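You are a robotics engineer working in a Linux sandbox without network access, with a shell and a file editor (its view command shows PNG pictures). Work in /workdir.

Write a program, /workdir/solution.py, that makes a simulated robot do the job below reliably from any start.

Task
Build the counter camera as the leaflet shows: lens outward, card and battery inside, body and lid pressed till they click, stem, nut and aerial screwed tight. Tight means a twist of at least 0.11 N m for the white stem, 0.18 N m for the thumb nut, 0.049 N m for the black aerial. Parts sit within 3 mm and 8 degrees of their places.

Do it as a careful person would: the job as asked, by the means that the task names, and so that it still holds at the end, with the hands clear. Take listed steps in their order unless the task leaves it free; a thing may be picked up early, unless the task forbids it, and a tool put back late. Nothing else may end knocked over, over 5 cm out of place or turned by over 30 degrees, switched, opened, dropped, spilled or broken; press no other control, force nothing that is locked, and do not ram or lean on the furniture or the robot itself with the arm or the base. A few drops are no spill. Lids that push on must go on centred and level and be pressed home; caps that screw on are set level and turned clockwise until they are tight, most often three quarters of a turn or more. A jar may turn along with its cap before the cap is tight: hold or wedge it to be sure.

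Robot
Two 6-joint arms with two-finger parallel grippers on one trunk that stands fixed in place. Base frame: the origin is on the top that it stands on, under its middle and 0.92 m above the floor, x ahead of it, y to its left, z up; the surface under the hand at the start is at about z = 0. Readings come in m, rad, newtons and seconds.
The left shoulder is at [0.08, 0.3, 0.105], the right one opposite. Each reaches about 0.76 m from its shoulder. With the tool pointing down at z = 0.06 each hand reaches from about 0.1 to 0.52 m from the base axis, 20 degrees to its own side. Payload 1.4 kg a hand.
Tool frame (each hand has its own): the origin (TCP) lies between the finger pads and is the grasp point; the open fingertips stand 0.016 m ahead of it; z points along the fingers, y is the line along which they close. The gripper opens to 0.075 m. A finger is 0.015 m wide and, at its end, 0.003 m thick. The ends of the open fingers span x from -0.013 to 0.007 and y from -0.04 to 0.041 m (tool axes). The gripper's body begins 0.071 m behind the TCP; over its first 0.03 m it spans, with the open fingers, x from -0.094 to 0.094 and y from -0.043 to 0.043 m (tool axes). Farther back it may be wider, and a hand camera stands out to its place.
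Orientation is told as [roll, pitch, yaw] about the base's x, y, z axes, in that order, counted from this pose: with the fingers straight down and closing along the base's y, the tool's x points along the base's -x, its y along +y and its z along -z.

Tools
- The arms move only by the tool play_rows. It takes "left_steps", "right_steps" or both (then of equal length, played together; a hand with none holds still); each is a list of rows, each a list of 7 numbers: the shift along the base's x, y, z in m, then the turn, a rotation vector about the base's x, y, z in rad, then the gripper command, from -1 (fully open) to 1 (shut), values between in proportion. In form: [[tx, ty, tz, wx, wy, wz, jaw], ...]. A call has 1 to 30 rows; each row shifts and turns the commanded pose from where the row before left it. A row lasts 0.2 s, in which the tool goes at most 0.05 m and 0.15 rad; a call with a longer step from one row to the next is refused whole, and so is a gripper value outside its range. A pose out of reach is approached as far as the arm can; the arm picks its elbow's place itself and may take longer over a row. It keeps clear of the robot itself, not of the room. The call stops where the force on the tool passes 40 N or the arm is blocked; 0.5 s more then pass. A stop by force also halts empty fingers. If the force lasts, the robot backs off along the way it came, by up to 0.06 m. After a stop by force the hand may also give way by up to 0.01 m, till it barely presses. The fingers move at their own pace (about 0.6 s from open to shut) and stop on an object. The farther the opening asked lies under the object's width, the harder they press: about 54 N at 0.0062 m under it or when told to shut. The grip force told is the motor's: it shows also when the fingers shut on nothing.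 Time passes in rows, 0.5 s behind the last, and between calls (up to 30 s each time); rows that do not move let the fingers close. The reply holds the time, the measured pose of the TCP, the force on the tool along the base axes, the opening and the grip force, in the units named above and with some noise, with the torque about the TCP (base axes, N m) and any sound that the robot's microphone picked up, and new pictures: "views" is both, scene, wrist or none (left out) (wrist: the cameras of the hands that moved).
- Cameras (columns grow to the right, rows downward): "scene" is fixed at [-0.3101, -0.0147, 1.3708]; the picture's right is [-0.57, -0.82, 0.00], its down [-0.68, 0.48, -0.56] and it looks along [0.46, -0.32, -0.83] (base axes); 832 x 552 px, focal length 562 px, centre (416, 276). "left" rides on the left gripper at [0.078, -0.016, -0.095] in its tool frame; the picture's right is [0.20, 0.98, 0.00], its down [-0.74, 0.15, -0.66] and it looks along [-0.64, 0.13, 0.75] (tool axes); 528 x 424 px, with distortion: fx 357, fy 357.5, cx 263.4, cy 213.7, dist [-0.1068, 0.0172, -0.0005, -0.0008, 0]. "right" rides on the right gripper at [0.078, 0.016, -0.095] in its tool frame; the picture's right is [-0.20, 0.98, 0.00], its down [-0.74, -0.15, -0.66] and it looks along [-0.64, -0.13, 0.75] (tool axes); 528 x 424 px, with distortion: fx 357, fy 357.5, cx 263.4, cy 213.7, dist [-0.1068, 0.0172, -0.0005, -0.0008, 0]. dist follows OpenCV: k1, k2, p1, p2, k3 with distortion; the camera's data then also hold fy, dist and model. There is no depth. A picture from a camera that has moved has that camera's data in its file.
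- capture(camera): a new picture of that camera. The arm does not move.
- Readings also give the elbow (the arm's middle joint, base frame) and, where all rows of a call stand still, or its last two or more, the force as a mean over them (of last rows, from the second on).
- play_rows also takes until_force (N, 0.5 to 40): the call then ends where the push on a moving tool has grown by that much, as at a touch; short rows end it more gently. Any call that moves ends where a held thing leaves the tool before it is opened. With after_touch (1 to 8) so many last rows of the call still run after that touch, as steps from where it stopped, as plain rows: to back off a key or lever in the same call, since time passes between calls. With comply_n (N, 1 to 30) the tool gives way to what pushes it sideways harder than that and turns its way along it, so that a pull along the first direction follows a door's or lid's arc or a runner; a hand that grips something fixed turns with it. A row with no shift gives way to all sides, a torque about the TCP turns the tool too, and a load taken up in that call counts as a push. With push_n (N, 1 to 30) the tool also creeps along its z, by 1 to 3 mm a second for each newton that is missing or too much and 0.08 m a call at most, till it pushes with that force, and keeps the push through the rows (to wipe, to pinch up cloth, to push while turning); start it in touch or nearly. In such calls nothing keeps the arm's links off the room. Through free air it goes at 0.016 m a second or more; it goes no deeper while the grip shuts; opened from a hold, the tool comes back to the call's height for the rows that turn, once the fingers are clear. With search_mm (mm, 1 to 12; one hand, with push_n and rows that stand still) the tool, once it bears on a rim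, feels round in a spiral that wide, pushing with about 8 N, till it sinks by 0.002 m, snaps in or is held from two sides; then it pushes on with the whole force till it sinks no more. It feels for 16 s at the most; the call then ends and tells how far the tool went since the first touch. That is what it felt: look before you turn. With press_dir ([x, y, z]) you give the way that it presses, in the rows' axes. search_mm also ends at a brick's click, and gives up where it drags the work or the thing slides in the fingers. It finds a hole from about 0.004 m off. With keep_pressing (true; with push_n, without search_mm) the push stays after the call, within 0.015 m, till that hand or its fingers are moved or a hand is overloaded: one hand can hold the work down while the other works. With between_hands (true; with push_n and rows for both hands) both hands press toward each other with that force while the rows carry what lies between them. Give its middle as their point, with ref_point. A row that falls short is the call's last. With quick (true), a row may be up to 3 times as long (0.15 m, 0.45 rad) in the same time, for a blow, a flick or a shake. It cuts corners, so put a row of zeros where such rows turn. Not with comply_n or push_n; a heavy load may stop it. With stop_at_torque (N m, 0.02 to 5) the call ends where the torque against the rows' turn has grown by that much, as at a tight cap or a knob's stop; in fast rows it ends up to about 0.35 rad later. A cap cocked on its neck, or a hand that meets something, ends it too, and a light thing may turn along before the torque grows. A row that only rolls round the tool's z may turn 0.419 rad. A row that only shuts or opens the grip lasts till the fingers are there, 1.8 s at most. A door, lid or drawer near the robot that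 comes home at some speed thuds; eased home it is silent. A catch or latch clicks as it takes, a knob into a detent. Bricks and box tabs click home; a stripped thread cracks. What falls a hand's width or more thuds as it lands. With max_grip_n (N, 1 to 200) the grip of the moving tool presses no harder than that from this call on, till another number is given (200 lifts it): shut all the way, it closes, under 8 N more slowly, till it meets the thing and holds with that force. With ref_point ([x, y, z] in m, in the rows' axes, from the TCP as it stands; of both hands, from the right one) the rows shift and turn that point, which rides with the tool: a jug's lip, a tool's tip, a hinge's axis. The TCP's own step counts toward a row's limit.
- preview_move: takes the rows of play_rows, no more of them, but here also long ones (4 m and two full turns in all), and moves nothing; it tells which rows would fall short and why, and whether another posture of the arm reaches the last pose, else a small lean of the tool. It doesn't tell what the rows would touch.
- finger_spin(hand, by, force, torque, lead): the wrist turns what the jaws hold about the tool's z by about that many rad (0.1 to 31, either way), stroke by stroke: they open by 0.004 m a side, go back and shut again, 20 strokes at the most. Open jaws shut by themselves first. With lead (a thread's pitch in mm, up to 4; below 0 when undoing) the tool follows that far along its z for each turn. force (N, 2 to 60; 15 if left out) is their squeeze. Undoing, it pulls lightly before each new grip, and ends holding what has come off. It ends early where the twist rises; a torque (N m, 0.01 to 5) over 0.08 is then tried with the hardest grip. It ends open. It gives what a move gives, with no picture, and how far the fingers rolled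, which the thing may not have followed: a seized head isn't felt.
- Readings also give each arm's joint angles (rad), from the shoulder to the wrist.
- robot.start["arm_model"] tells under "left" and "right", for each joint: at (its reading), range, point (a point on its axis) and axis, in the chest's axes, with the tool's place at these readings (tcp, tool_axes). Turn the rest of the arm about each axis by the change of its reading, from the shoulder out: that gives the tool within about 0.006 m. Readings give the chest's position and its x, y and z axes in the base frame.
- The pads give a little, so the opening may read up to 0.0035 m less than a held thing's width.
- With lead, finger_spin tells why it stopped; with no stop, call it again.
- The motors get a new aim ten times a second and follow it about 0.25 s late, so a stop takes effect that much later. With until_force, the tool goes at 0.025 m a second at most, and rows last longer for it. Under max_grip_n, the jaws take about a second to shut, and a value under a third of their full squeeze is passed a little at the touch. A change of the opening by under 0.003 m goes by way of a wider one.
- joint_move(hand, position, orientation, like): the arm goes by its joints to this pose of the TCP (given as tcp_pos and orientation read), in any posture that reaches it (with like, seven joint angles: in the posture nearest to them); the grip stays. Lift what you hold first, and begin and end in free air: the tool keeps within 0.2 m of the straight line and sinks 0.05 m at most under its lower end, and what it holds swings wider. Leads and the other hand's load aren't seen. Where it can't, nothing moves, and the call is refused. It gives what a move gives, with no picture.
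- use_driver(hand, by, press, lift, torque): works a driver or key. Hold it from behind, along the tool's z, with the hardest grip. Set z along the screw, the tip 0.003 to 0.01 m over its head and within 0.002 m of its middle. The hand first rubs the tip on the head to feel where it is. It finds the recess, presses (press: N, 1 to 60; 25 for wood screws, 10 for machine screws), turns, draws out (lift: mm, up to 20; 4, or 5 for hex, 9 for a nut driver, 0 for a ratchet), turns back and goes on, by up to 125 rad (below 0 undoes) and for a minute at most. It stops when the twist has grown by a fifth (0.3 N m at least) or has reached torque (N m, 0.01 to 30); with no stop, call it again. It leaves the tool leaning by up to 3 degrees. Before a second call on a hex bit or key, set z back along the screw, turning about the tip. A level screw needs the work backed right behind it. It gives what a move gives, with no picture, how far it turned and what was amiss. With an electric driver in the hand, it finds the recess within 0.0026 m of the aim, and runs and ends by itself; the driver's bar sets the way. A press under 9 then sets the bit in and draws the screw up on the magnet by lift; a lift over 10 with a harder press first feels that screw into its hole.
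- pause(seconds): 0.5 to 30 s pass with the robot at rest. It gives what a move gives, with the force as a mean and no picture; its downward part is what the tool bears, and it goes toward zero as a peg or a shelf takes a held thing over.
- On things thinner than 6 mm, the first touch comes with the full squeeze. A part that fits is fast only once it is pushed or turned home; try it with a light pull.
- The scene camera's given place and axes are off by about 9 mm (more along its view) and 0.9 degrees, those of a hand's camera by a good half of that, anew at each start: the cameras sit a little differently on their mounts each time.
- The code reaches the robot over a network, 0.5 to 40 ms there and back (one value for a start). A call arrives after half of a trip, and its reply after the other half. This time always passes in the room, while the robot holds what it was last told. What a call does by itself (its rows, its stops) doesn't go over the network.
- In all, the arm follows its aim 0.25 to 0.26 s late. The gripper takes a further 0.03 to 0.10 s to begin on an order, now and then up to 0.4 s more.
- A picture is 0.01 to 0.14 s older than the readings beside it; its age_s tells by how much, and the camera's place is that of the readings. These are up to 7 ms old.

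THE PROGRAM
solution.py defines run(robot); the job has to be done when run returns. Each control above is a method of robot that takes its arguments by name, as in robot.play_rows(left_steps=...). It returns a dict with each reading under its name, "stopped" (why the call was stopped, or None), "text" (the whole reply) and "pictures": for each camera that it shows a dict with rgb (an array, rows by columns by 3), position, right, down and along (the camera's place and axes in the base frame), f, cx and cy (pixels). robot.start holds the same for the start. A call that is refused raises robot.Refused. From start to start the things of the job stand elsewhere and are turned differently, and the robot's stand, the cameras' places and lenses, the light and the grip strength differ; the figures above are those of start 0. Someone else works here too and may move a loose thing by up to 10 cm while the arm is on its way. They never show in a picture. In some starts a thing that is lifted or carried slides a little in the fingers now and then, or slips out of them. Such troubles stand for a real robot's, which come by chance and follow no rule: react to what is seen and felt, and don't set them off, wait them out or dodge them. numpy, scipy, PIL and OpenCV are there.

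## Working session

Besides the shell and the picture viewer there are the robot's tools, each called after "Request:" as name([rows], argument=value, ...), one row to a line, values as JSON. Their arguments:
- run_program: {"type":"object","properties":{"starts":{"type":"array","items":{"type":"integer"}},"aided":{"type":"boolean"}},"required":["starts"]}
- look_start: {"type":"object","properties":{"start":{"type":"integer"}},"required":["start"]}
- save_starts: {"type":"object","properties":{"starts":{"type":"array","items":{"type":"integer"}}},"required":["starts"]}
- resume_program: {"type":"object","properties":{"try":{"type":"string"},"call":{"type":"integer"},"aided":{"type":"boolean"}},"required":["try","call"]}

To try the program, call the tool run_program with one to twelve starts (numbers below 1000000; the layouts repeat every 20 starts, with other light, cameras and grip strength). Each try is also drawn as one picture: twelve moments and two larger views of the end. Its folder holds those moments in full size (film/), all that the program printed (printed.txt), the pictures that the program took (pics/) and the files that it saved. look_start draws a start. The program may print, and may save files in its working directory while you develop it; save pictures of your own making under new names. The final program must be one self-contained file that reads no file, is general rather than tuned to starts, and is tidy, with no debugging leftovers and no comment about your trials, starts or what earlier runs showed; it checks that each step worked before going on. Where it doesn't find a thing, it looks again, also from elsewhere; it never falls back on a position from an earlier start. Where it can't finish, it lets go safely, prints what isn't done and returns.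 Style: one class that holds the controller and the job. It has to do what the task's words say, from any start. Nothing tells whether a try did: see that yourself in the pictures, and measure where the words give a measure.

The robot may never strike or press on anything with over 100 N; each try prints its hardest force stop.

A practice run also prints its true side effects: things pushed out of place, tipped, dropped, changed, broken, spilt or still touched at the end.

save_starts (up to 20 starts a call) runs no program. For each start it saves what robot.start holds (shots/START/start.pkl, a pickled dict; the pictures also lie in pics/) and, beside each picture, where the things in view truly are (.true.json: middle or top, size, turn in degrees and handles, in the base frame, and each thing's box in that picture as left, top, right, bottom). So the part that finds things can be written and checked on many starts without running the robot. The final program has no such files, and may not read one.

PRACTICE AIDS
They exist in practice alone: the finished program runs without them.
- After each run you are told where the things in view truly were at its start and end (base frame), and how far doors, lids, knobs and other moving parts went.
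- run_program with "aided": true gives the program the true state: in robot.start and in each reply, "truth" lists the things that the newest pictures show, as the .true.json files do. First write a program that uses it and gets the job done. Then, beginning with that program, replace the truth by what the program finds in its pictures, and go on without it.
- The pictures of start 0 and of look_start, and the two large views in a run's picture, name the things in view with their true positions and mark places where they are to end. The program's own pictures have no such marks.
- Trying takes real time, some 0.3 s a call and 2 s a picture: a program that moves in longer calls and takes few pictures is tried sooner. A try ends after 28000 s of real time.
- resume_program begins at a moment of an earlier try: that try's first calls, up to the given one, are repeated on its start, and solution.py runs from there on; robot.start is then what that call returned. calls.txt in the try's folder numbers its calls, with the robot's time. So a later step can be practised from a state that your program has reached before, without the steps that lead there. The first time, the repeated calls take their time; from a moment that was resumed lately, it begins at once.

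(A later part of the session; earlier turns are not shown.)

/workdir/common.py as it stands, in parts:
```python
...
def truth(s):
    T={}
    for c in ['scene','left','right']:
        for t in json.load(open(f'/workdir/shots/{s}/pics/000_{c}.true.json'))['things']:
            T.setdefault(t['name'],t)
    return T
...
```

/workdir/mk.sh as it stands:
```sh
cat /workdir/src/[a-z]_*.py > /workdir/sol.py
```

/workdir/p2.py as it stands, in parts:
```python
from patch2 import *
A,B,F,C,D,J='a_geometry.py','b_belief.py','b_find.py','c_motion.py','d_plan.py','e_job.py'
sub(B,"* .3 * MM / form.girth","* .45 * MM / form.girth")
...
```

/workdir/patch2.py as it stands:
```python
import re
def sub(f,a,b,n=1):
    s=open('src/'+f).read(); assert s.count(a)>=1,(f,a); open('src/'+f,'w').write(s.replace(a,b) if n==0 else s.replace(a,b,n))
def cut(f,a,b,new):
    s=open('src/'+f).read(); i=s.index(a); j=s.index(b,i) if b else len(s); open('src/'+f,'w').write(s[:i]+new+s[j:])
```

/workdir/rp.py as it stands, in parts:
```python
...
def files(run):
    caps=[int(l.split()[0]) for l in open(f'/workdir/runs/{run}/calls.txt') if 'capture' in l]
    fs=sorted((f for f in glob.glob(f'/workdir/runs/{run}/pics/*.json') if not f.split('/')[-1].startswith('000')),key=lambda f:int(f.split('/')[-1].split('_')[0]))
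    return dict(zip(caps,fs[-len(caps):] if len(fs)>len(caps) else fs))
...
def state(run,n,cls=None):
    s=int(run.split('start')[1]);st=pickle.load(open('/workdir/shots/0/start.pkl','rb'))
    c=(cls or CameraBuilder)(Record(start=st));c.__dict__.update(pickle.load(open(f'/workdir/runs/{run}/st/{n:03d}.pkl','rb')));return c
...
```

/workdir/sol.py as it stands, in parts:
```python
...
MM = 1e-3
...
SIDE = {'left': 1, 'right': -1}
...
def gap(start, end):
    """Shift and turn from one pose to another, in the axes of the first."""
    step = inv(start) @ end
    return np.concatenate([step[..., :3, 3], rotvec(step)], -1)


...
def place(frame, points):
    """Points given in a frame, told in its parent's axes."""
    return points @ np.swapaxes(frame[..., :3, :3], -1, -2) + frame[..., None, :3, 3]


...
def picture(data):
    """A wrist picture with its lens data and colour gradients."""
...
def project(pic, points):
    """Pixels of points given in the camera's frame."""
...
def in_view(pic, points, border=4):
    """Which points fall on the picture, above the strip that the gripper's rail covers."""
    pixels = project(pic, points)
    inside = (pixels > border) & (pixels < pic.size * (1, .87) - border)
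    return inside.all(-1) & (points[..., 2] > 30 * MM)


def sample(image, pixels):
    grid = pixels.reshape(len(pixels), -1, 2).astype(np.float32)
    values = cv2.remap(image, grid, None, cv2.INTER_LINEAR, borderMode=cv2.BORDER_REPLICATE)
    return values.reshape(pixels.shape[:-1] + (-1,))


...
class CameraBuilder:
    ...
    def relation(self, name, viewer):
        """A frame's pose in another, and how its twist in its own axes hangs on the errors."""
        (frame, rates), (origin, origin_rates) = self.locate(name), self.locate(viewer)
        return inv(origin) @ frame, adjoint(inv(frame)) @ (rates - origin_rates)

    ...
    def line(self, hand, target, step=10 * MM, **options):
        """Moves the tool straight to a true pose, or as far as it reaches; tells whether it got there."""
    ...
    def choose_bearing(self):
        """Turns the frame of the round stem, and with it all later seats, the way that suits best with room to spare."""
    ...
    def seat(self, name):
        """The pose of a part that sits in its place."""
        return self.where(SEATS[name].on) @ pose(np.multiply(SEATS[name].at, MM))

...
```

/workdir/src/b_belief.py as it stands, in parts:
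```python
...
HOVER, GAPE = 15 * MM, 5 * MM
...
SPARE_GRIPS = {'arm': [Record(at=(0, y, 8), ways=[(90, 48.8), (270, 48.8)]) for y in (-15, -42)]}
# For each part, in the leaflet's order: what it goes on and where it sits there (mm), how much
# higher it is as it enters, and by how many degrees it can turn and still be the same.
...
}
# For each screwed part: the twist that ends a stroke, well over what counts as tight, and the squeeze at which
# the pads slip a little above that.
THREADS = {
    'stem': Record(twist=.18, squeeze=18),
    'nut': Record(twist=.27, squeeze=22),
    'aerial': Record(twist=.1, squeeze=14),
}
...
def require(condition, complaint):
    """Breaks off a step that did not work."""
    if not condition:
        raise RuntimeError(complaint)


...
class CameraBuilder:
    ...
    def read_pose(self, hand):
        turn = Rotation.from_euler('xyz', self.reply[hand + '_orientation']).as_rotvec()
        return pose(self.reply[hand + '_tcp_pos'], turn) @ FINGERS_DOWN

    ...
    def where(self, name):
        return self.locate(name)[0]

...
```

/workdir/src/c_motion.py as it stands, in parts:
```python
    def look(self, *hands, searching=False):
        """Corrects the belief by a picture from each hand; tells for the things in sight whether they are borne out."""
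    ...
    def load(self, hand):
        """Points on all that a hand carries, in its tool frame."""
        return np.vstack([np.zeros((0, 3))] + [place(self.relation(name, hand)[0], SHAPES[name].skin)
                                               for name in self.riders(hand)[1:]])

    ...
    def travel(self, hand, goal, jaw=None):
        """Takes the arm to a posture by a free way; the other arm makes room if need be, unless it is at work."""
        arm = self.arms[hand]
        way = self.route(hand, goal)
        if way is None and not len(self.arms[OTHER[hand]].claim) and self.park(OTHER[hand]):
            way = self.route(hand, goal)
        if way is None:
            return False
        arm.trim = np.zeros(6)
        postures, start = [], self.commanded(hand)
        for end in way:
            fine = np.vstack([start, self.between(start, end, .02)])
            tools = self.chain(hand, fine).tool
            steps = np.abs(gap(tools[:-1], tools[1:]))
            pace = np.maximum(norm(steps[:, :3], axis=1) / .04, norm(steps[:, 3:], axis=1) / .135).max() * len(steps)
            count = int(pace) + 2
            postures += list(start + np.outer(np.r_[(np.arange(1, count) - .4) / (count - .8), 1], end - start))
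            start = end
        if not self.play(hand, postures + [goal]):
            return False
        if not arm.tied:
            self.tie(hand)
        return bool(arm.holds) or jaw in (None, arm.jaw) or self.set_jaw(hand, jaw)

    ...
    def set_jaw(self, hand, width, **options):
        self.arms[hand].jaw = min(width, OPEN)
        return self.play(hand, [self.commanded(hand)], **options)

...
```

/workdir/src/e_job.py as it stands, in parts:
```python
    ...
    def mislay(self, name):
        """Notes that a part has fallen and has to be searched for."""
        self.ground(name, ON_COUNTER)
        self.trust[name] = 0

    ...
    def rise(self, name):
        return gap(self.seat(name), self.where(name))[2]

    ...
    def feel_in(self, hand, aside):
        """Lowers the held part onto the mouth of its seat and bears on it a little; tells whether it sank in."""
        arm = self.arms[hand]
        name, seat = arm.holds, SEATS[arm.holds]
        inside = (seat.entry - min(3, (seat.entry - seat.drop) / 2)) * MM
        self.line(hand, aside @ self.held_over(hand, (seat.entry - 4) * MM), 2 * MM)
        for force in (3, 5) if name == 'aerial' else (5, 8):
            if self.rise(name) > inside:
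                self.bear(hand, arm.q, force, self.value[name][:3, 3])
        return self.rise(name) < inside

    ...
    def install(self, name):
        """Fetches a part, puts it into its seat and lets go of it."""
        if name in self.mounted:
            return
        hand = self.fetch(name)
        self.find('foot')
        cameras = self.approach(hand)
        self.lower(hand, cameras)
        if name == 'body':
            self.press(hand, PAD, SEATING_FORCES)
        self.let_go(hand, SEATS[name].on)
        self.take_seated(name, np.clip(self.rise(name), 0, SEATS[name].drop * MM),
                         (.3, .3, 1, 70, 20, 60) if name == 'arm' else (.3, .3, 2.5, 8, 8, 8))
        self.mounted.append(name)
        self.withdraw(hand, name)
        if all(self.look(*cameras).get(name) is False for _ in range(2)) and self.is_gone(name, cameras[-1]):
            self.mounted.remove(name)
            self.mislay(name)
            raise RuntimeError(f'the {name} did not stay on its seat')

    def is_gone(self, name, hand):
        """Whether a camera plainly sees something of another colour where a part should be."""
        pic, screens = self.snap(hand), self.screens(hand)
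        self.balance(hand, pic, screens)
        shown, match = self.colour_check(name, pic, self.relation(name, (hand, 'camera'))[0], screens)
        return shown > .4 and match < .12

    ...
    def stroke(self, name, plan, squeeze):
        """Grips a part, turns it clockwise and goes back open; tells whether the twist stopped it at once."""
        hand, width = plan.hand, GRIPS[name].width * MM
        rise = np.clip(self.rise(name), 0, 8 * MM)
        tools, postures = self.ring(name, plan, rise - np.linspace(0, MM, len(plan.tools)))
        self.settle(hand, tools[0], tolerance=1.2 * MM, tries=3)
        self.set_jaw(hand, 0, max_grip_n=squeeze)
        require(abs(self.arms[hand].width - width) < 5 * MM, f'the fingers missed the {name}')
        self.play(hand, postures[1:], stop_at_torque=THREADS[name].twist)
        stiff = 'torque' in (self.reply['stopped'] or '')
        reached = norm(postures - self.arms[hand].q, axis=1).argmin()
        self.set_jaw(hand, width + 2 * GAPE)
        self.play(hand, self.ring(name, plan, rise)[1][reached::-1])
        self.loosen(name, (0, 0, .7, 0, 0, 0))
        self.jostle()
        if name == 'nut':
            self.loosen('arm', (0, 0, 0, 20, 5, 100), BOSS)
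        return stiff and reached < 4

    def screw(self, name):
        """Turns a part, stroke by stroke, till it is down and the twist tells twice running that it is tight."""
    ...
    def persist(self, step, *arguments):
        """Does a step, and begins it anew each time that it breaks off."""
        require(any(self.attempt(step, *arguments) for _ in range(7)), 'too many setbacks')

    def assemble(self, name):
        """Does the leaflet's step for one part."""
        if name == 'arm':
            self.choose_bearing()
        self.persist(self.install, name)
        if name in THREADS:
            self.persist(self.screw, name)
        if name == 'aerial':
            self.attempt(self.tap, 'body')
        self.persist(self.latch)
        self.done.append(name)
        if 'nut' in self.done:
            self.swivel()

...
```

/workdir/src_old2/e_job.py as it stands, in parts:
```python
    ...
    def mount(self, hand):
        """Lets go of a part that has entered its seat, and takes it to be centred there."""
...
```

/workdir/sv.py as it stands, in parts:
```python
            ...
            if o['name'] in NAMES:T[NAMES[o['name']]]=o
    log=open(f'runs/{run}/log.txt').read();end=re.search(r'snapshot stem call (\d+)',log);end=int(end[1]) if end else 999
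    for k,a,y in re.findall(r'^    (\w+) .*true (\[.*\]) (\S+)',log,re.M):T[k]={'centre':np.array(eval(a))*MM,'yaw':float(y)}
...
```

```bash
cd /workdir; cat devx.py; cat drop.py | tail -40; cat soldev.py; cat rp.py; ls runs/029*; grep -h "^DROP" runs/029*/log.txt | cut -c1-150 | head -40
```

```text
"""development hooks: logging, truth, overlays, snapshots"""
import os
os.environ.setdefault('OMP_NUM_THREADS','1');os.environ.setdefault('OPENBLAS_NUM_THREADS','1')
import sys,pickle,time,traceback,builtins
sys.path.insert(0,'/workdir')
import sol
from sol import *
cv2.setNumThreads(1)
np.set_printoptions(linewidth=220,suppress=True,precision=1)
NAMES={'round black foot':'foot','grey arm':'arm','red memory card':'card','orange battery':'battery','white stem':'stem','thumb nut':'nut','white camera body':'body','grey lid':'lid','black aerial':'aerial','blue parts board':'board','blue parts block':'block','camera leaflet':'leaflet'}
def say(*a):
    with open('log.txt','a') as f: builtins.print(*a,file=f)
def _print(*a):
    say('PRINT',*a)
    if not str(a[0]).startswith('Setback'):builtins.print(*a)
sol.print=_print
def tpose(t): return pose(t['centre'],Z*np.radians(t['yaw']))@lifted(-t['size'][2]/2)
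class Dev(CameraBuilder):
    n=0;truth={};t=0;pics=True
    def call(s,tool,**k):
        try:r=super().call(tool,**k)
        except s.robot.Refused as e:
            s.n+=1;say('#%d'%s.n,'REFUSED',tool,str(e)[:200]);raise
        s.n+=1;s.t=r.get('t',s.t)
        for o in r.get('truth',[]):
            if o['name'] in NAMES:
                n=NAMES[o['name']];old=s.truth.get(n);s.truth={**s.truth,n:o}
                if old and s.parent[n] is None and (norm(np.subtract(old['centre'],o['centre']))>.008 or abs(old['tilt']-o['tilt'])>10):say('MOVED',s.n,n,old['centre'],old['yaw'],o['centre'],o['yaw'],o['tilt'])
        if tool=='capture':return r
        extra=[l for l in r['text'].split('\n') if l.strip() and not any(l.startswith(a) for a in('t:','left_','right_','chest','left joints','right joints'))]
        hs=[h for h in SIDE if h+'_steps' in k or k.get('hand')==h]
        o={a:(round(float(b),3) if isinstance(b,float) else b) for a,b in k.items() if 'steps' not in a and a not in('hand','position','orientation','like','press_dir')}
        ex=' | '.join(extra).replace('the commanded pose is now the measured one','cm').replace('stopped in row','STOP').replace(' hand)',')')[:300]
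        say('#%d'%s.n,'t%.0f'%s.t,tool[:4],*['%s n%d %s F%s M%.2f w%.1f g%.0f'%(h[0],len(k.get(h+'_steps',[])),place(s.where(h),PAD[None])[0]*1e3,np.array(r[h+'_contact_force']).round(),r[h+'_torque'][2],r[h+'_width']*1e3,r[h+'_gripper_force']) for h in hs if h+'_torque' in r],o or '',ex)
        if 'heard' in r['text']:say('HEARD',s.n,re.findall('heard: (.*)',r['text']),s.latches)
        return r
    def study(s,h,pic):
        if s.pics:
            os.makedirs('st',exist_ok=True);pickle.dump({k:(v.astype(np.float64) if k=='cov' else v) for k,v in s.__dict__.items() if k not in('robot','lens','reply','zones')}|{'reply':{k:v for k,v in s.reply.items() if k!='pictures'}},open('st/%03d.pkl'%s.n,'wb'))
        held={a.holds:s.value[a.holds] for a in s.arms.values() if a.holds};f=super().study(h,pic)
        for k,v in held.items():
            g=gap(v,s.value[k])*1e3
            if norm(g[:3])>3.5 or norm(g[3:])>100:say('SLID',s.n,k,g)
        say('#%d'%s.n,'  look',h[0],' '.join('%s:%d/%d/%d%s'%(k[:4],v.count,v.quality*100,v.surprise,('w' if v.wide else '')+('' if v.good else '!')) for k,v in f.items()))
        if s.pics:
            im=cv2.resize(pic.rgb[...,::-1],None,fx=2,fy=2,interpolation=cv2.INTER_CUBIC);im=cv2.LUT(im,(255*(np.arange(256)/255.)**.75).astype(np.uint8))
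            for k,v in f.items():
                for (a,b),hit in zip(v.seen.pixels*2+.5,v.hits):cv2.circle(im,(int(a*8),int(b*8)),9,((0,255,0) if v.good else (0,255,255)) if hit else (0,0,255),-1,cv2.LINE_AA,3)
            cv2.imwrite('ov_%03d.jpg'%s.n,im[::-1,::-1],[1,75])
        return f
    def adopt(s,name,hand,fit):
        super().adopt(name,hand,fit);say('ADOPT',s.n,s.tell(name),'merit %.2f'%fit.merit)
    def tell(s,k):
        T=s.where(k);o=s.truth.get(k);c=place(T,SHAPES[k].middle[None]*(0,0,1))[0]
        return '%s %s y%.0f t%.0f'%(k,(c*1e3).round().astype(int),heading(T)/DEG,np.arccos(min(T[2,2],1))/DEG)+(' | true %s %s %s'%([round(v*1e3) for v in o['centre']],o['yaw'],o['tilt']) if o else '')
    def snapshot(s,tag):
        pickle.dump({k:v for k,v in s.__dict__.items() if k!='robot' and k!='lens'},open('snap_%s.pkl'%tag,'wb'));say('=== snapshot',tag,'call',s.n,'t%.0f'%s.t,'cpu%.0f'%time.process_time())
    @classmethod
    def restore(c,robot,path):
        s=c.__new__(c);s.__dict__.update(pickle.load(open(path,'rb')));s.robot=robot
        s.lens=picture(pickle.load(open('/workdir/shots/0/start.pkl','rb'))['pictures']['left']);s.__dict__.setdefault('doubted',{k:[] for k in SHAPES});return s
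    def survey(s):
        super().survey()
        for k in s.known:say('   ',s.tell(k),'trust',s.trust[k])
    def assemble(s,name):
        s.snapshot(name);super().assemble(name);say('DONE',s.tell(name),'rise %.1f'%(s.rise(name)*1e3),s.yaws())
    def yaws(s):
        y={k:s.truth.get(k,{}).get('yaw',0) for k in SHAPES};w=lambda a,b:'%s-%s %.0f'%(a,b,wrapped(y[a]-y[b],360))
        return 'foot %.0f '%y['foot']+' '.join(w(a,b) for a,b in(('stem','foot'),('arm','stem'),('nut','stem'),('aerial','body')) if a in s.mounted)
    def secure(s):
        s.snapshot('secure');super().secure();say('BEARINGS',np.array(s.bearings)/DEG);say('FINAL',s.yaws())
    def tap(s,name):
        say('TAP',s.n,name);super().tap(name)
    def swing_back(s):
        say('SWING',s.n,np.array(s.bearings)/DEG);super().swing_back()
    def poll_leaflet(s,h,pic):
        super().poll_leaflet(h,pic)
        if 'leaflet' in s.known:say('ADOPT',s.n,s.tell('leaflet'))
    def tug(s,name):
        say('TUG',s.n,name,s.latches);super().tug(name);say('TUGGED',s.n,s.latches)
    def choose_bearing(s):
        super().choose_bearing();say('bearing %.0f'%(heading(s.where('stem'))/DEG))
    def pick(s,h,name,k):
        g=grips(name);say('PICK',s.n,h,name,'yaw %.0f pitch %.0f'%(g.yaws[k]/DEG,g.pitches[k]/DEG));super().pick(h,name,k)
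    def feel_in(s,h,a):
        n=s.arms[h].holds;m=gap(s.seat(n),s.where(n))*1e3;k=s.n;r=super().feel_in(h,a);say('FEEL',k,n,m,r,s.n-k,'->',gap(s.seat(n),s.where(n))[:3]*1e3);return r
    def stroke(s,name,plan,q):
        r=super().stroke(name,plan,q);say('stroke',s.n,name,len(plan.tools),r,'sq%.0f rise %.1f'%(q,s.rise(name)*1e3),'foot',s.truth.get('foot',{}).get('yaw'));return r
    def back_off(s):
        s.snapshot('back%d'%s.n);super().back_off()
    def carry_on(s):
        try:
            for name in SEATS:
                if name not in s.done:s.assemble(name)
            s.persist(s.secure);_print('The camera is built.')
        except RuntimeError as e:_print('Giving up',e,s.done)
        s.stand_back()
def guard(f):
    def run(robot):
        try:f(robot)
        except BaseException:say(traceback.format_exc());builtins.print('EXC',traceback.format_exc()[-300:])
    return run
def resume(robot,run,n,cls=None):
    import glob
    s=(cls or Dev).restore(robot,sorted(glob.glob(f'/workdir/runs/{run}/snap_*.pkl'))[0]);s.__dict__.update(pickle.load(open(f'/workdir/runs/{run}/st/{n:03d}.pkl','rb')));return s
import sys; sys.path.insert(0,'/workdir')
from devx import *
class Drop(Dev):
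    def toss(s,name):
        s.find(name);things=s.surroundings(without=[name]);g=grips(name)
        e=np.array([s.pick_ease(h,name,s.where(name),things) for h in SIDE]);w=np.where(e>0,e-g.costs-g.spare,-9);i,k=np.unravel_index(w.argmax(),w.shape);h=list(SIDE)[i]
        require(w.max()>-8,'no grip');s.pick(h,name,k);arm=s.arms[h]
        rnd=np.random.default_rng(s.n);spot=s.free_spots(name,s.surroundings(h))[0]
        T=s.where(name).copy();T[:3,3]=spot[:3,3]+Z*rnd.uniform(.1,.22)
        tools=(T@yawed(np.arange(8)*np.pi/4))@inv(s.value[name]);q,m=s.joints_for(h,tools);k=(np.where(m>.15,-norm(q-arm.q,axis=1),-99)).argmax()
        s.claim(h,q[k]);way=s.route(h,q[k]);require(way,'no way');P=[];a=s.commanded(h)
        for b in way:P+=list(s.between(a,b,.1));a=b
        rows,arm.aim=s.rows(h,P);rows[max(len(rows)-rnd.integers(2,5),0):,6]=-1;arm.jaw=OPEN;arm.holds=None
        for f in range(0,len(rows),30):
            r=s.call('play_rows',**{h+'_steps':rows[f:f+30].tolist()})
            if 'commanded pose' in r['text']:arm.aim=s.read_pose(h);arm.tied=False;break
        z=s.where(name)[:3,3].copy();s.mislay(name);s.call('pause',seconds=2);s.park(h);s.call('capture',camera='scene');o=s.truth[name]
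        say('DROP',name,'from',z*1e3,'to',np.array(o['centre'])*1e3,'tilt',o['tilt']);s.forget(name)
        s.zones=s.zones+[(shape(rod(SHAPES[name].radius*1e3,(0,o['foot_top_z'][1]*1e3))),pose(np.multiply(o['centre'],(1,1,0))))]
        for _ in range(2):
            d=norm(COUNTER[:,:2]-o['centre'][:2],axis=1);s.glance(np.exp(-(d/.02)**2)+1e-9);say('SEE',s.n,name)
    def search(s,*a):
        if not hasattr(s,'go'):super().search(*a)
@guard
def run(robot):
    s=Drop(robot);s.wake();s.survey();s.go=1
    for name in['card','lid','nut','arm','body','aerial','stem','battery']:s.attempt(s.toss,name)
import sys; sys.path.insert(0,'/workdir')
from devx import *
@guard
def run(robot):
    Dev(robot).build()
"""offline helpers: load saved pictures, set readings from them"""
from devx import *
import json,glob
from PIL import Image
def load(run,n):
    f=glob.glob(f'/workdir/runs/{run}/pics/{n:03d}_*.json')[0];d=json.load(open(f));d['rgb']=np.array(Image.open(f[:-4]+'png').convert('RGB'))
    return f.split('_')[-1][:-5],d
def nominal(h):
    st=pickle.load(open('/workdir/shots/0/start.pkl','rb'));c=CameraBuilder(Record(start=st));return c.value[h,'camera']
def goto(c,h,d):
    T=from_axes([d['right'],d['down'],d['along']],d['position'])@inv(nominal(h));r=dict(c.reply)
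    q,m=None,None
    for near in(c.arms[h].q,c.joints_for(h,T)[0]):
        q,ok=c.ideal_joints(h,T,near,60)
        if ok and (q>c.arms[h].limits[0]-.02).all() and (q<c.arms[h].limits[1]+.02).all():break
    r[h+'_tcp_pos']=T[:3,3];r[h+'_orientation']=Rotation.from_matrix((T@FINGERS_DOWN)[:3,:3]).as_euler('xyz');r[h+'_joint angles']=np.insert(q,2,0);c.take_readings(r)
def files(run):
    caps=[int(l.split()[0]) for l in open(f'/workdir/runs/{run}/calls.txt') if 'capture' in l]
    fs=sorted((f for f in glob.glob(f'/workdir/runs/{run}/pics/*.json') if not f.split('/')[-1].startswith('000')),key=lambda f:int(f.split('/')[-1].split('_')[0]))
    return dict(zip(caps,fs[-len(caps):] if len(fs)>len(caps) else fs))
def load(run,n):
    f=files(run)[n];d=json.load(open(f));d['rgb']=np.array(Image.open(f[:-4]+'png').convert('RGB'))
    return f.split('_')[-1][:-5],d
def overlay(pic,fits,scale=2):
    im=cv2.resize(pic.rgb[...,::-1],None,fx=scale,fy=scale,interpolation=cv2.INTER_CUBIC);im=cv2.LUT(im,(255*(np.arange(256)/255.)**.75).astype(np.uint8))
    for v in fits:
        for (a,b),hit in zip(v.seen.pixels*scale+.5,v.hits):cv2.circle(im,(int(a*8),int(b*8)),9,(0,255,0) if hit else (0,0,255),-1,cv2.LINE_AA,3)
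    return im[::-1,::-1].copy()
def convert(c):
    A=np.eye(len(c.cov))
    for k,v in c.value.items():
        if v.ndim==2:A[c.slot[k],c.slot[k]]=adjoint(v)
    c.cov=A@c.cov@A.T;return c
def state(run,n,cls=None):
    s=int(run.split('start')[1]);st=pickle.load(open('/workdir/shots/0/start.pkl','rb'))
    c=(cls or CameraBuilder)(Record(start=st));c.__dict__.update(pickle.load(open(f'/workdir/runs/{run}/st/{n:03d}.pkl','rb')));return c
def snap(run,tag,cls=None):
    st=pickle.load(open('/workdir/shots/0/start.pkl','rb'))
    c=(cls or CameraBuilder)(Record(start=st));c.__dict__.update(pickle.load(open(f'/workdir/runs/{run}/snap_{tag}.pkl','rb')));return c
runs/029_start49:
calls.txt
film
film.png
log.txt
ov_008.jpg
ov_010.jpg
ov_012.jpg
ov_014.jpg
ov_016.jpg
ov_018.jpg
ov_020.jpg
ov_022.jpg
ov_024.jpg
ov_026.jpg
ov_028.jpg
ov_030.jpg
ov_032.jpg
ov_034.jpg
ov_036.jpg
ov_038.jpg
ov_040.jpg
ov_043.jpg
ov_046.jpg
ov_055.jpg
ov_057.jpg
ov_060.jpg
ov_063.jpg
ov_072.jpg
ov_074.jpg
ov_077.jpg
ov_080.jpg
ov_090.jpg
ov_092.jpg
ov_096.jpg
ov_099.jpg
ov_111.jpg
ov_114.jpg
ov_124.jpg
ov_126.jpg
ov_130.jpg
ov_133.jpg
ov_143.jpg
ov_145.jpg
ov_148.jpg
ov_151.jpg
ov_161.jpg
ov_163.jpg
ov_165.jpg
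ov_167.jpg
ov_169.jpg
ov_171.jpg
ov_173.jpg
ov_175.jpg
ov_177.jpg
ov_179.jpg
ov_181.jpg
ov_183.jpg
ov_185.jpg
ov_187.jpg
ov_189.jpg
ov_191.jpg
ov_193.jpg
ov_195.jpg
ov_197.jpg
ov_199.jpg
ov_201.jpg
ov_203.jpg
ov_205.jpg
ov_207.jpg
ov_209.jpg
ov_211.jpg
ov_213.jpg
ov_215.jpg
ov_217.jpg
ov_219.jpg
ov_221.jpg
ov_223.jpg
ov_225.jpg
ov_227.jpg
ov_229.jpg
ov_231.jpg
pics
printed.txt
snap_back106.pkl
snap_back231.pkl
solution.py
st

runs/029_start53:
calls.txt
film
film.png
log.txt
ov_008.jpg
ov_010.jpg
ov_012.jpg
ov_014.jpg
ov_016.jpg
ov_018.jpg
ov_020.jpg
ov_022.jpg
ov_024.jpg
ov_026.jpg
ov_028.jpg
ov_030.jpg
ov_032.jpg
ov_034.jpg
ov_036.jpg
ov_038.jpg
ov_041.jpg
ov_044.jpg
ov_053.jpg
ov_055.jpg
ov_058.jpg
ov_061.jpg
ov_071.jpg
ov_073.jpg
ov_076.jpg
ov_079.jpg
ov_090.jpg
ov_092.jpg
ov_095.jpg
ov_098.jpg
ov_107.jpg
ov_110.jpg
ov_120.jpg
ov_122.jpg
ov_125.jpg
ov_128.jpg
ov_139.jpg
ov_141.jpg
ov_144.jpg
ov_147.jpg
ov_156.jpg
ov_158.jpg
ov_161.jpg
ov_164.jpg
ov_174.jpg
ov_178.jpg
pics
printed.txt
snap_back102.pkl
solution.py
st

runs/029_start65:
calls.txt
film
film.png
log.txt
ov_008.jpg
ov_010.jpg
ov_012.jpg
ov_014.jpg
ov_016.jpg
ov_018.jpg
ov_020.jpg
ov_022.jpg
ov_024.jpg
ov_026.jpg
ov_030.jpg
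ov_033.jpg
ov_043.jpg
ov_045.jpg
ov_048.jpg
ov_051.jpg
ov_061.jpg
ov_063.jpg
ov_066.jpg
ov_069.jpg
ov_079.jpg
ov_081.jpg
ov_085.jpg
ov_088.jpg
ov_098.jpg
ov_100.jpg
ov_103.jpg
ov_106.jpg
ov_118.jpg
ov_120.jpg
ov_123.jpg
ov_126.jpg
ov_141.jpg
ov_143.jpg
ov_146.jpg
ov_149.jpg
ov_159.jpg
ov_161.jpg
ov_164.jpg
ov_167.jpg
pics
printed.txt
snap_back174.pkl
solution.py
st
DROP card from [264.5 166.7  40.6] to [307.  92.   1.] tilt 90
DROP lid from [437.9  10.1 215.8] to [377.  -3.  25.] tilt 90
DROP nut from [225.4 302.  183.2] to [122. 264.   8.] tilt 180
DROP body from [ 498.8 -126.6  254.4] to [ 156. -134.   37.] tilt 65
DROP aerial from [ 350.2 -136.2  152.1] to [ 467. -261.   13.] tilt 102
DROP stem from [ 315.1 -128.3   94.7] to [435. -92.  11.] tilt 90
DROP card from [212.3 161.4 156.7] to [279. 195.  12.] tilt 90
DROP lid from [201.2 164.5 166.5] to [201. 222.  25.] tilt 90
DROP nut from [436.3 -88.5 219.1] to [451. -89.  36.] tilt 90
DROP body from [390.  -29.3 170.9] to [396. -34.  36.] tilt 0
DROP aerial from [ 178.9 -179.7  108. ] to [160. -90.   7.] tilt 90
DROP stem from [383.  -99.1  47. ] to [349. -92.  11.] tilt 90
DROP battery from [307.8  99.6 109.7] to [313.  97.  29.] tilt 0
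DROP card from [418.5  48.2 169. ] to [358.  89.  10.] tilt 65
DROP lid from [195.8   3.6 126. ] to [198. -73.  22.] tilt 23
DROP nut from [407.9 -19.9 147.3] to [283.  12.   8.] tilt 180
DROP arm from [174.7  40.9 145.9] to [183.  62.   7.] tilt 0
DROP body from [ 379.  -151.5  111.7] to [ 388. -147.   28.] tilt 90
DROP aerial from [402.5 -12.  185.6] to [359. -76.   7.] tilt 90
DROP stem from [295.1 166.4 186.1] to [406. 128.  11.] tilt 90
```

```bash
cd /workdir; export OMP_NUM_THREADS=1; cp -r src src_old7; cat > p1.py <<'EOF'
from patch2 import *
# 1 seats
cut('b_belief.py',"# For each part, in the leaflet's order","# For each screwed part","""# For each part, in the leaflet's order: what it goes on and where it sits there (mm); how much higher it is as it
# hovers, as it enters, once it is surely in and as it is let go; by how many degrees it can turn and be the same.
SEATS = {
    'stem': Record(on='foot', at=(0, 0, 22.2), hover=27, entry=12, inside=8, drop=4, period=15),
    'arm': Record(on='stem', at=(0, -44.3, 75), hover=40, entry=26, inside=23, drop=0, period=360),
    'nut': Record(on='stem', at=(0, 0, 89), hover=27, entry=12, inside=8, drop=4, period=15),
    'body': Record(on='arm', at=(0, -32.35, 5.8), hover=24, entry=8, inside=5, drop=0, period=360),
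    'card': Record(on='body', at=(0, 5.7, 47), hover=35, entry=20, inside=17, drop=1.5, period=180),
    'battery': Record(on='body', at=(0, -16.2, 22.5), hover=59.5, entry=44.5, inside=41.5, drop=2, period=180),
    'lid': Record(on='body', at=(0, -8.25, 61), hover=28, entry=6, inside=4, drop=2, period=180),
    'aerial': Record(on='body', at=(0, 29.5, 61), hover=27, entry=11.5, inside=6.5, drop=4, period=15),
}
""")
sub('e_job.py',"""        inside = (seat.entry - min(3, (seat.entry - seat.drop) / 2)) * MM
""","")
sub('e_job.py',"if self.rise(name) > inside:","if self.rise(name) > seat.inside * MM:")
sub('e_job.py',"return self.rise(name) < inside","return self.rise(name) < seat.inside * MM")
sub('e_job.py',"""        if all(self.look(*cameras).get(name) is False for _ in range(2)) and self.is_gone(name, cameras[-1]):
            self.mounted.remove(name)
            self.mislay(name)
            raise RuntimeError(f'the {name} did not stay on its seat')
""","""        self.check_seated(name, cameras)

    def check_seated(self, name, cameras):
        \"\"\"Breaks off if the cameras show that a part has fallen off its seat.\"\"\"
        if all(self.look(*cameras).get(name) is False for _ in range(2)) and self.is_gone(name, cameras[-1]):
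            self.fall_off(name)

    def fall_off(self, name):
        self.mounted.remove(name)
        self.mislay(name)
        raise RuntimeError(f'the {name} did not stay on its seat')
""")
sub('e_job.py',"""        require(abs(self.arms[hand].width - width) < 5 * MM, f'the fingers missed the {name}')
""","""        if abs(self.arms[hand].width - width) > 5 * MM:
            self.set_jaw(hand, width + 2 * GAPE)
            if not self.look(*SIDE).get(name):
                self.fall_off(name)
            raise RuntimeError(f'the fingers missed the {name}')
""")
sub('e_job.py',"""    def assemble(self, name):
        \"\"\"Does the leaflet's step for one part.\"\"\"
        if name == 'arm':
            self.choose_bearing()
        self.persist(self.install, name)
        if name in THREADS:
            self.persist(self.screw, name)
""","""    def mount(self, name):
        self.install(name)
        if name in THREADS:
            self.screw(name)

    def assemble(self, name):
        \"\"\"Does the leaflet's step for one part.\"\"\"
        if name == 'arm':
            self.choose_bearing()
        self.persist(self.mount, name)
""")
sub('e_job.py',"for _ in range(7)), 'too many","for _ in range(10)), 'too many")
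# 3 tie
sub('c_motion.py',"        if not arm.tied:\n","        if not arm.tied or norm(gap(arm.aim, self.read_pose(hand))[:3]) > 12 * MM:\n")
EOF
python3 p1.py; sh mk.sh
cat > t1.py <<'EOF'
from rp import *
import re
ims=[]
for run in ['029_start49','029_start53','029_start65']:
    for l in open(f'runs/{run}/log.txt'):
        if l.startswith('SEE'):
            _,n,name=l.split();n=int(n)
            if n not in files(run):continue
            c=state(run,n);h,d=load(run,n);pic=picture(d);o=c.truth[name]
            p=project(pic,place(inv(c.where((h,'camera'))),np.array([o['centre']])))[0].astype(int)
            im=np.pad(d['rgb'],((90,90),(90,90),(0,0)))[p[1].clip(0,423):p[1].clip(0,423)+180,p[0].clip(0,527):p[0].clip(0,527)+180,::-1]
            im=cv2.LUT(np.ascontiguousarray(im),(255*(np.arange(256)/255.)**.75).astype(np.uint8));cv2.putText(im,f'{run[-2:]} {n} {name} {o["tilt"]}',(2,12),0,.4,(0,255,0));ims.append((name,im))
ims=[i for _,i in sorted(ims,key=lambda a:a[0])];ims+=[ims[0]*0]*(-len(ims)%8)
cv2.imwrite('v/m.png',np.vstack([np.hstack(ims[i:i+8]) for i in range(0,len(ims),8)]))
EOF
python3 t1.py; python3 - <<'EOF'
import pickle,glob
d=pickle.load(open(sorted(glob.glob('/workdir/runs/029_start49/st/*.pkl'))[-1],'rb')) if 0 else None
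EOF
grep -h "left the tool" runs/02[0-8]*/log.txt | cut -c1-150; grep -l "left the tool" runs/02[0-8]*/log.txt
```

```text
#416 t624 play l n18 [247.6  11.1 133.4] F[ 0.  1. -0.] M-0.06 w12.6 g0 {'stop_at_torque': 0.27} STOP 9 (left): the held thing left the tool; cm
#1000 t1406 play r n1 [366.1  57.1 202.7] F[0. 1. 1.] M0.06 w0.0 g3 {'max_grip_n': 20} stops so far: 1 | STOP 1 (right): the held thing left the tool;
#164 t289 play l n1 [166.8 109.8   9.6] F[-1. -0.  0.] M0.02 w0.0 g37 {'max_grip_n': 40} STOP 1 (left): the held thing left the tool; cm
#516 t749 play r n14 [257.7 -69.8 293.8] F[-3. -1. -4.] M-0.07 w2.3 g0  heard: thud | STOP 10 (right): the held thing left the tool; cm
#228 t398 play l n4 [144.8 189.6  41.3] F[-0.  0.  1.] M0.02 w0.0 g4  STOP 4 (left): the held thing left the tool; cm
runs/021_start37/log.txt
runs/021_start42/log.txt
runs/026_start45/log.txt
runs/028_start53/log.txt
runs/028_start81/log.txt
```

View /workdir/v/m.png

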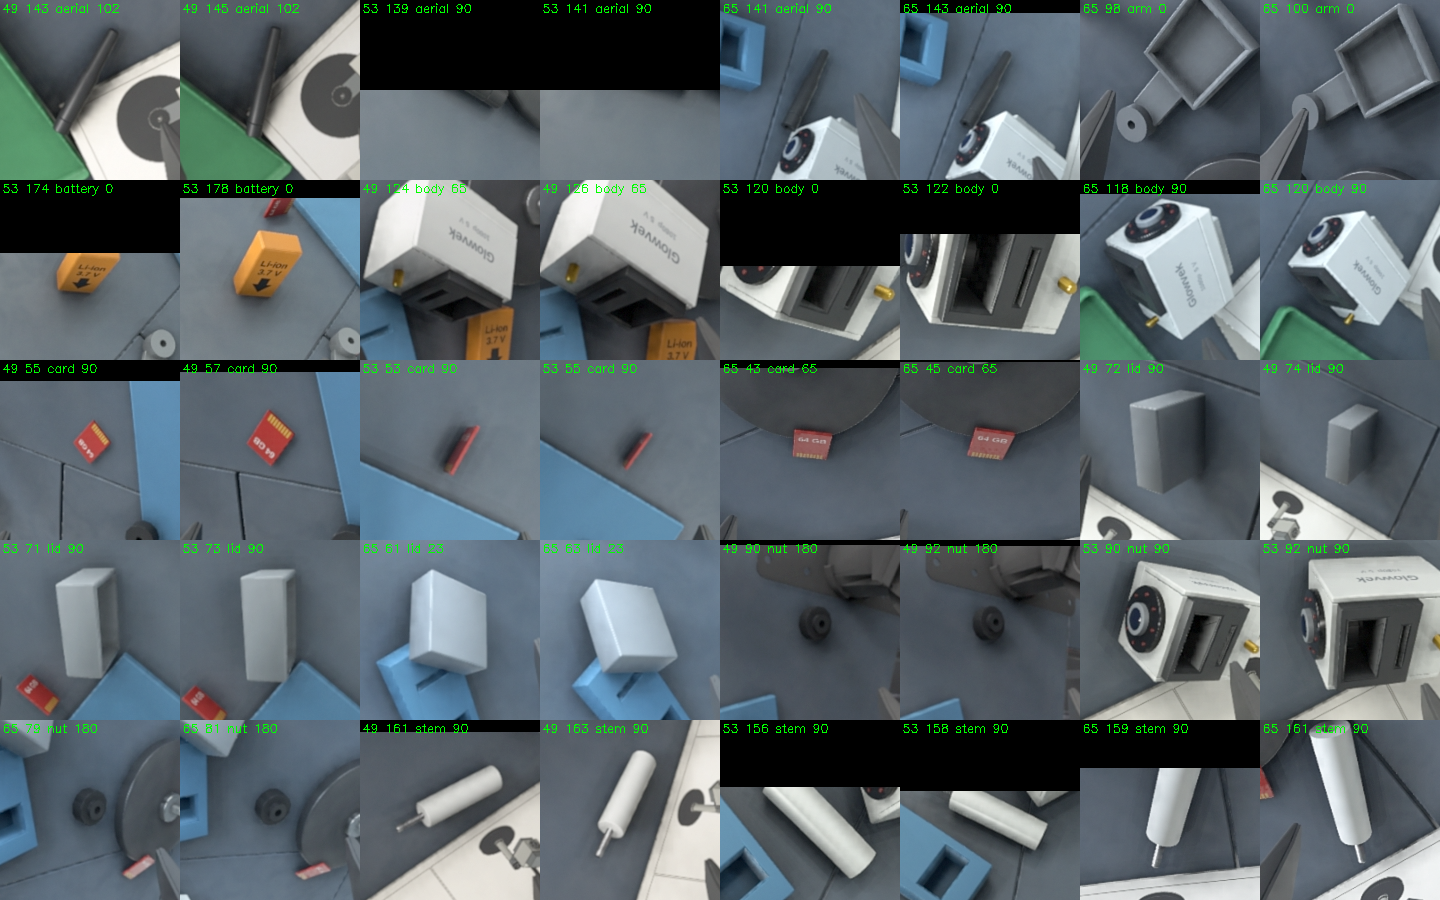

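```bash
cd /workdir; export OMP_NUM_THREADS=1; cat > t1.py <<'EOF'
from rp import *
rows=[]
for name,size in(('battery',(34,57,9)),('card',(24,32,1))):
  ims={1:[],-1:[]}
  for run in ['028_start49','028_start50','028_start51','028_start54','028_start65']:
    F=files(run);got={1:[],-1:[]}
    for n in F:
        if not os.path.exists(f'runs/{run}/st/{n:03d}.pkl'):continue
        c=state(run,n)
        if name not in c.known or name in c.mounted or c.trust[name]<2:continue
        h=F[n].split('_')[-1][:-5]
        if h=='scene':continue
        T=c.relation(name,(h,'camera'))[0];eye=inv(T)[:3,3]-SHAPES[name].middle
        if norm(eye)<.33 and in_view(c.lens,place(T,SHAPES[name].corners)).all() and (name!='card' or c.parent[name]):got[int(np.sign(eye[1]))].append((abs(eye[1])/norm(eye)**2,n,T))
    for s in got:
        if got[s]:
            _,n,T=max(got[s],key=lambda a:a[0]);h,d=load(run,n);pic=picture(d)
            u,v=np.meshgrid(np.arange(-20,20,.25),np.arange(60,-4,-.25));P=np.stack([-s*u,0*u+s*size[2],v],-1)*MM
            im=sample(d['rgb'],project(pic,place(T,P)))[...,::-1].copy()
            for z in range(0,60,10):cv2.line(im,(0,240-4*z),(8,240-4*z),(0,255,0))
            cv2.putText(im,f'{run[-2:]} {n} {s}',(2,12),0,.4,(0,255,0));ims[s].append(im)
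  r=(ims[1]+ims[-1])[:10];rows.append(np.hstack(r+[r[0]*0]*(10-len(r))))
cv2.imwrite('v/m.png',np.vstack(rows))
EOF
python3 t1.py
```

```text
(no output)
```

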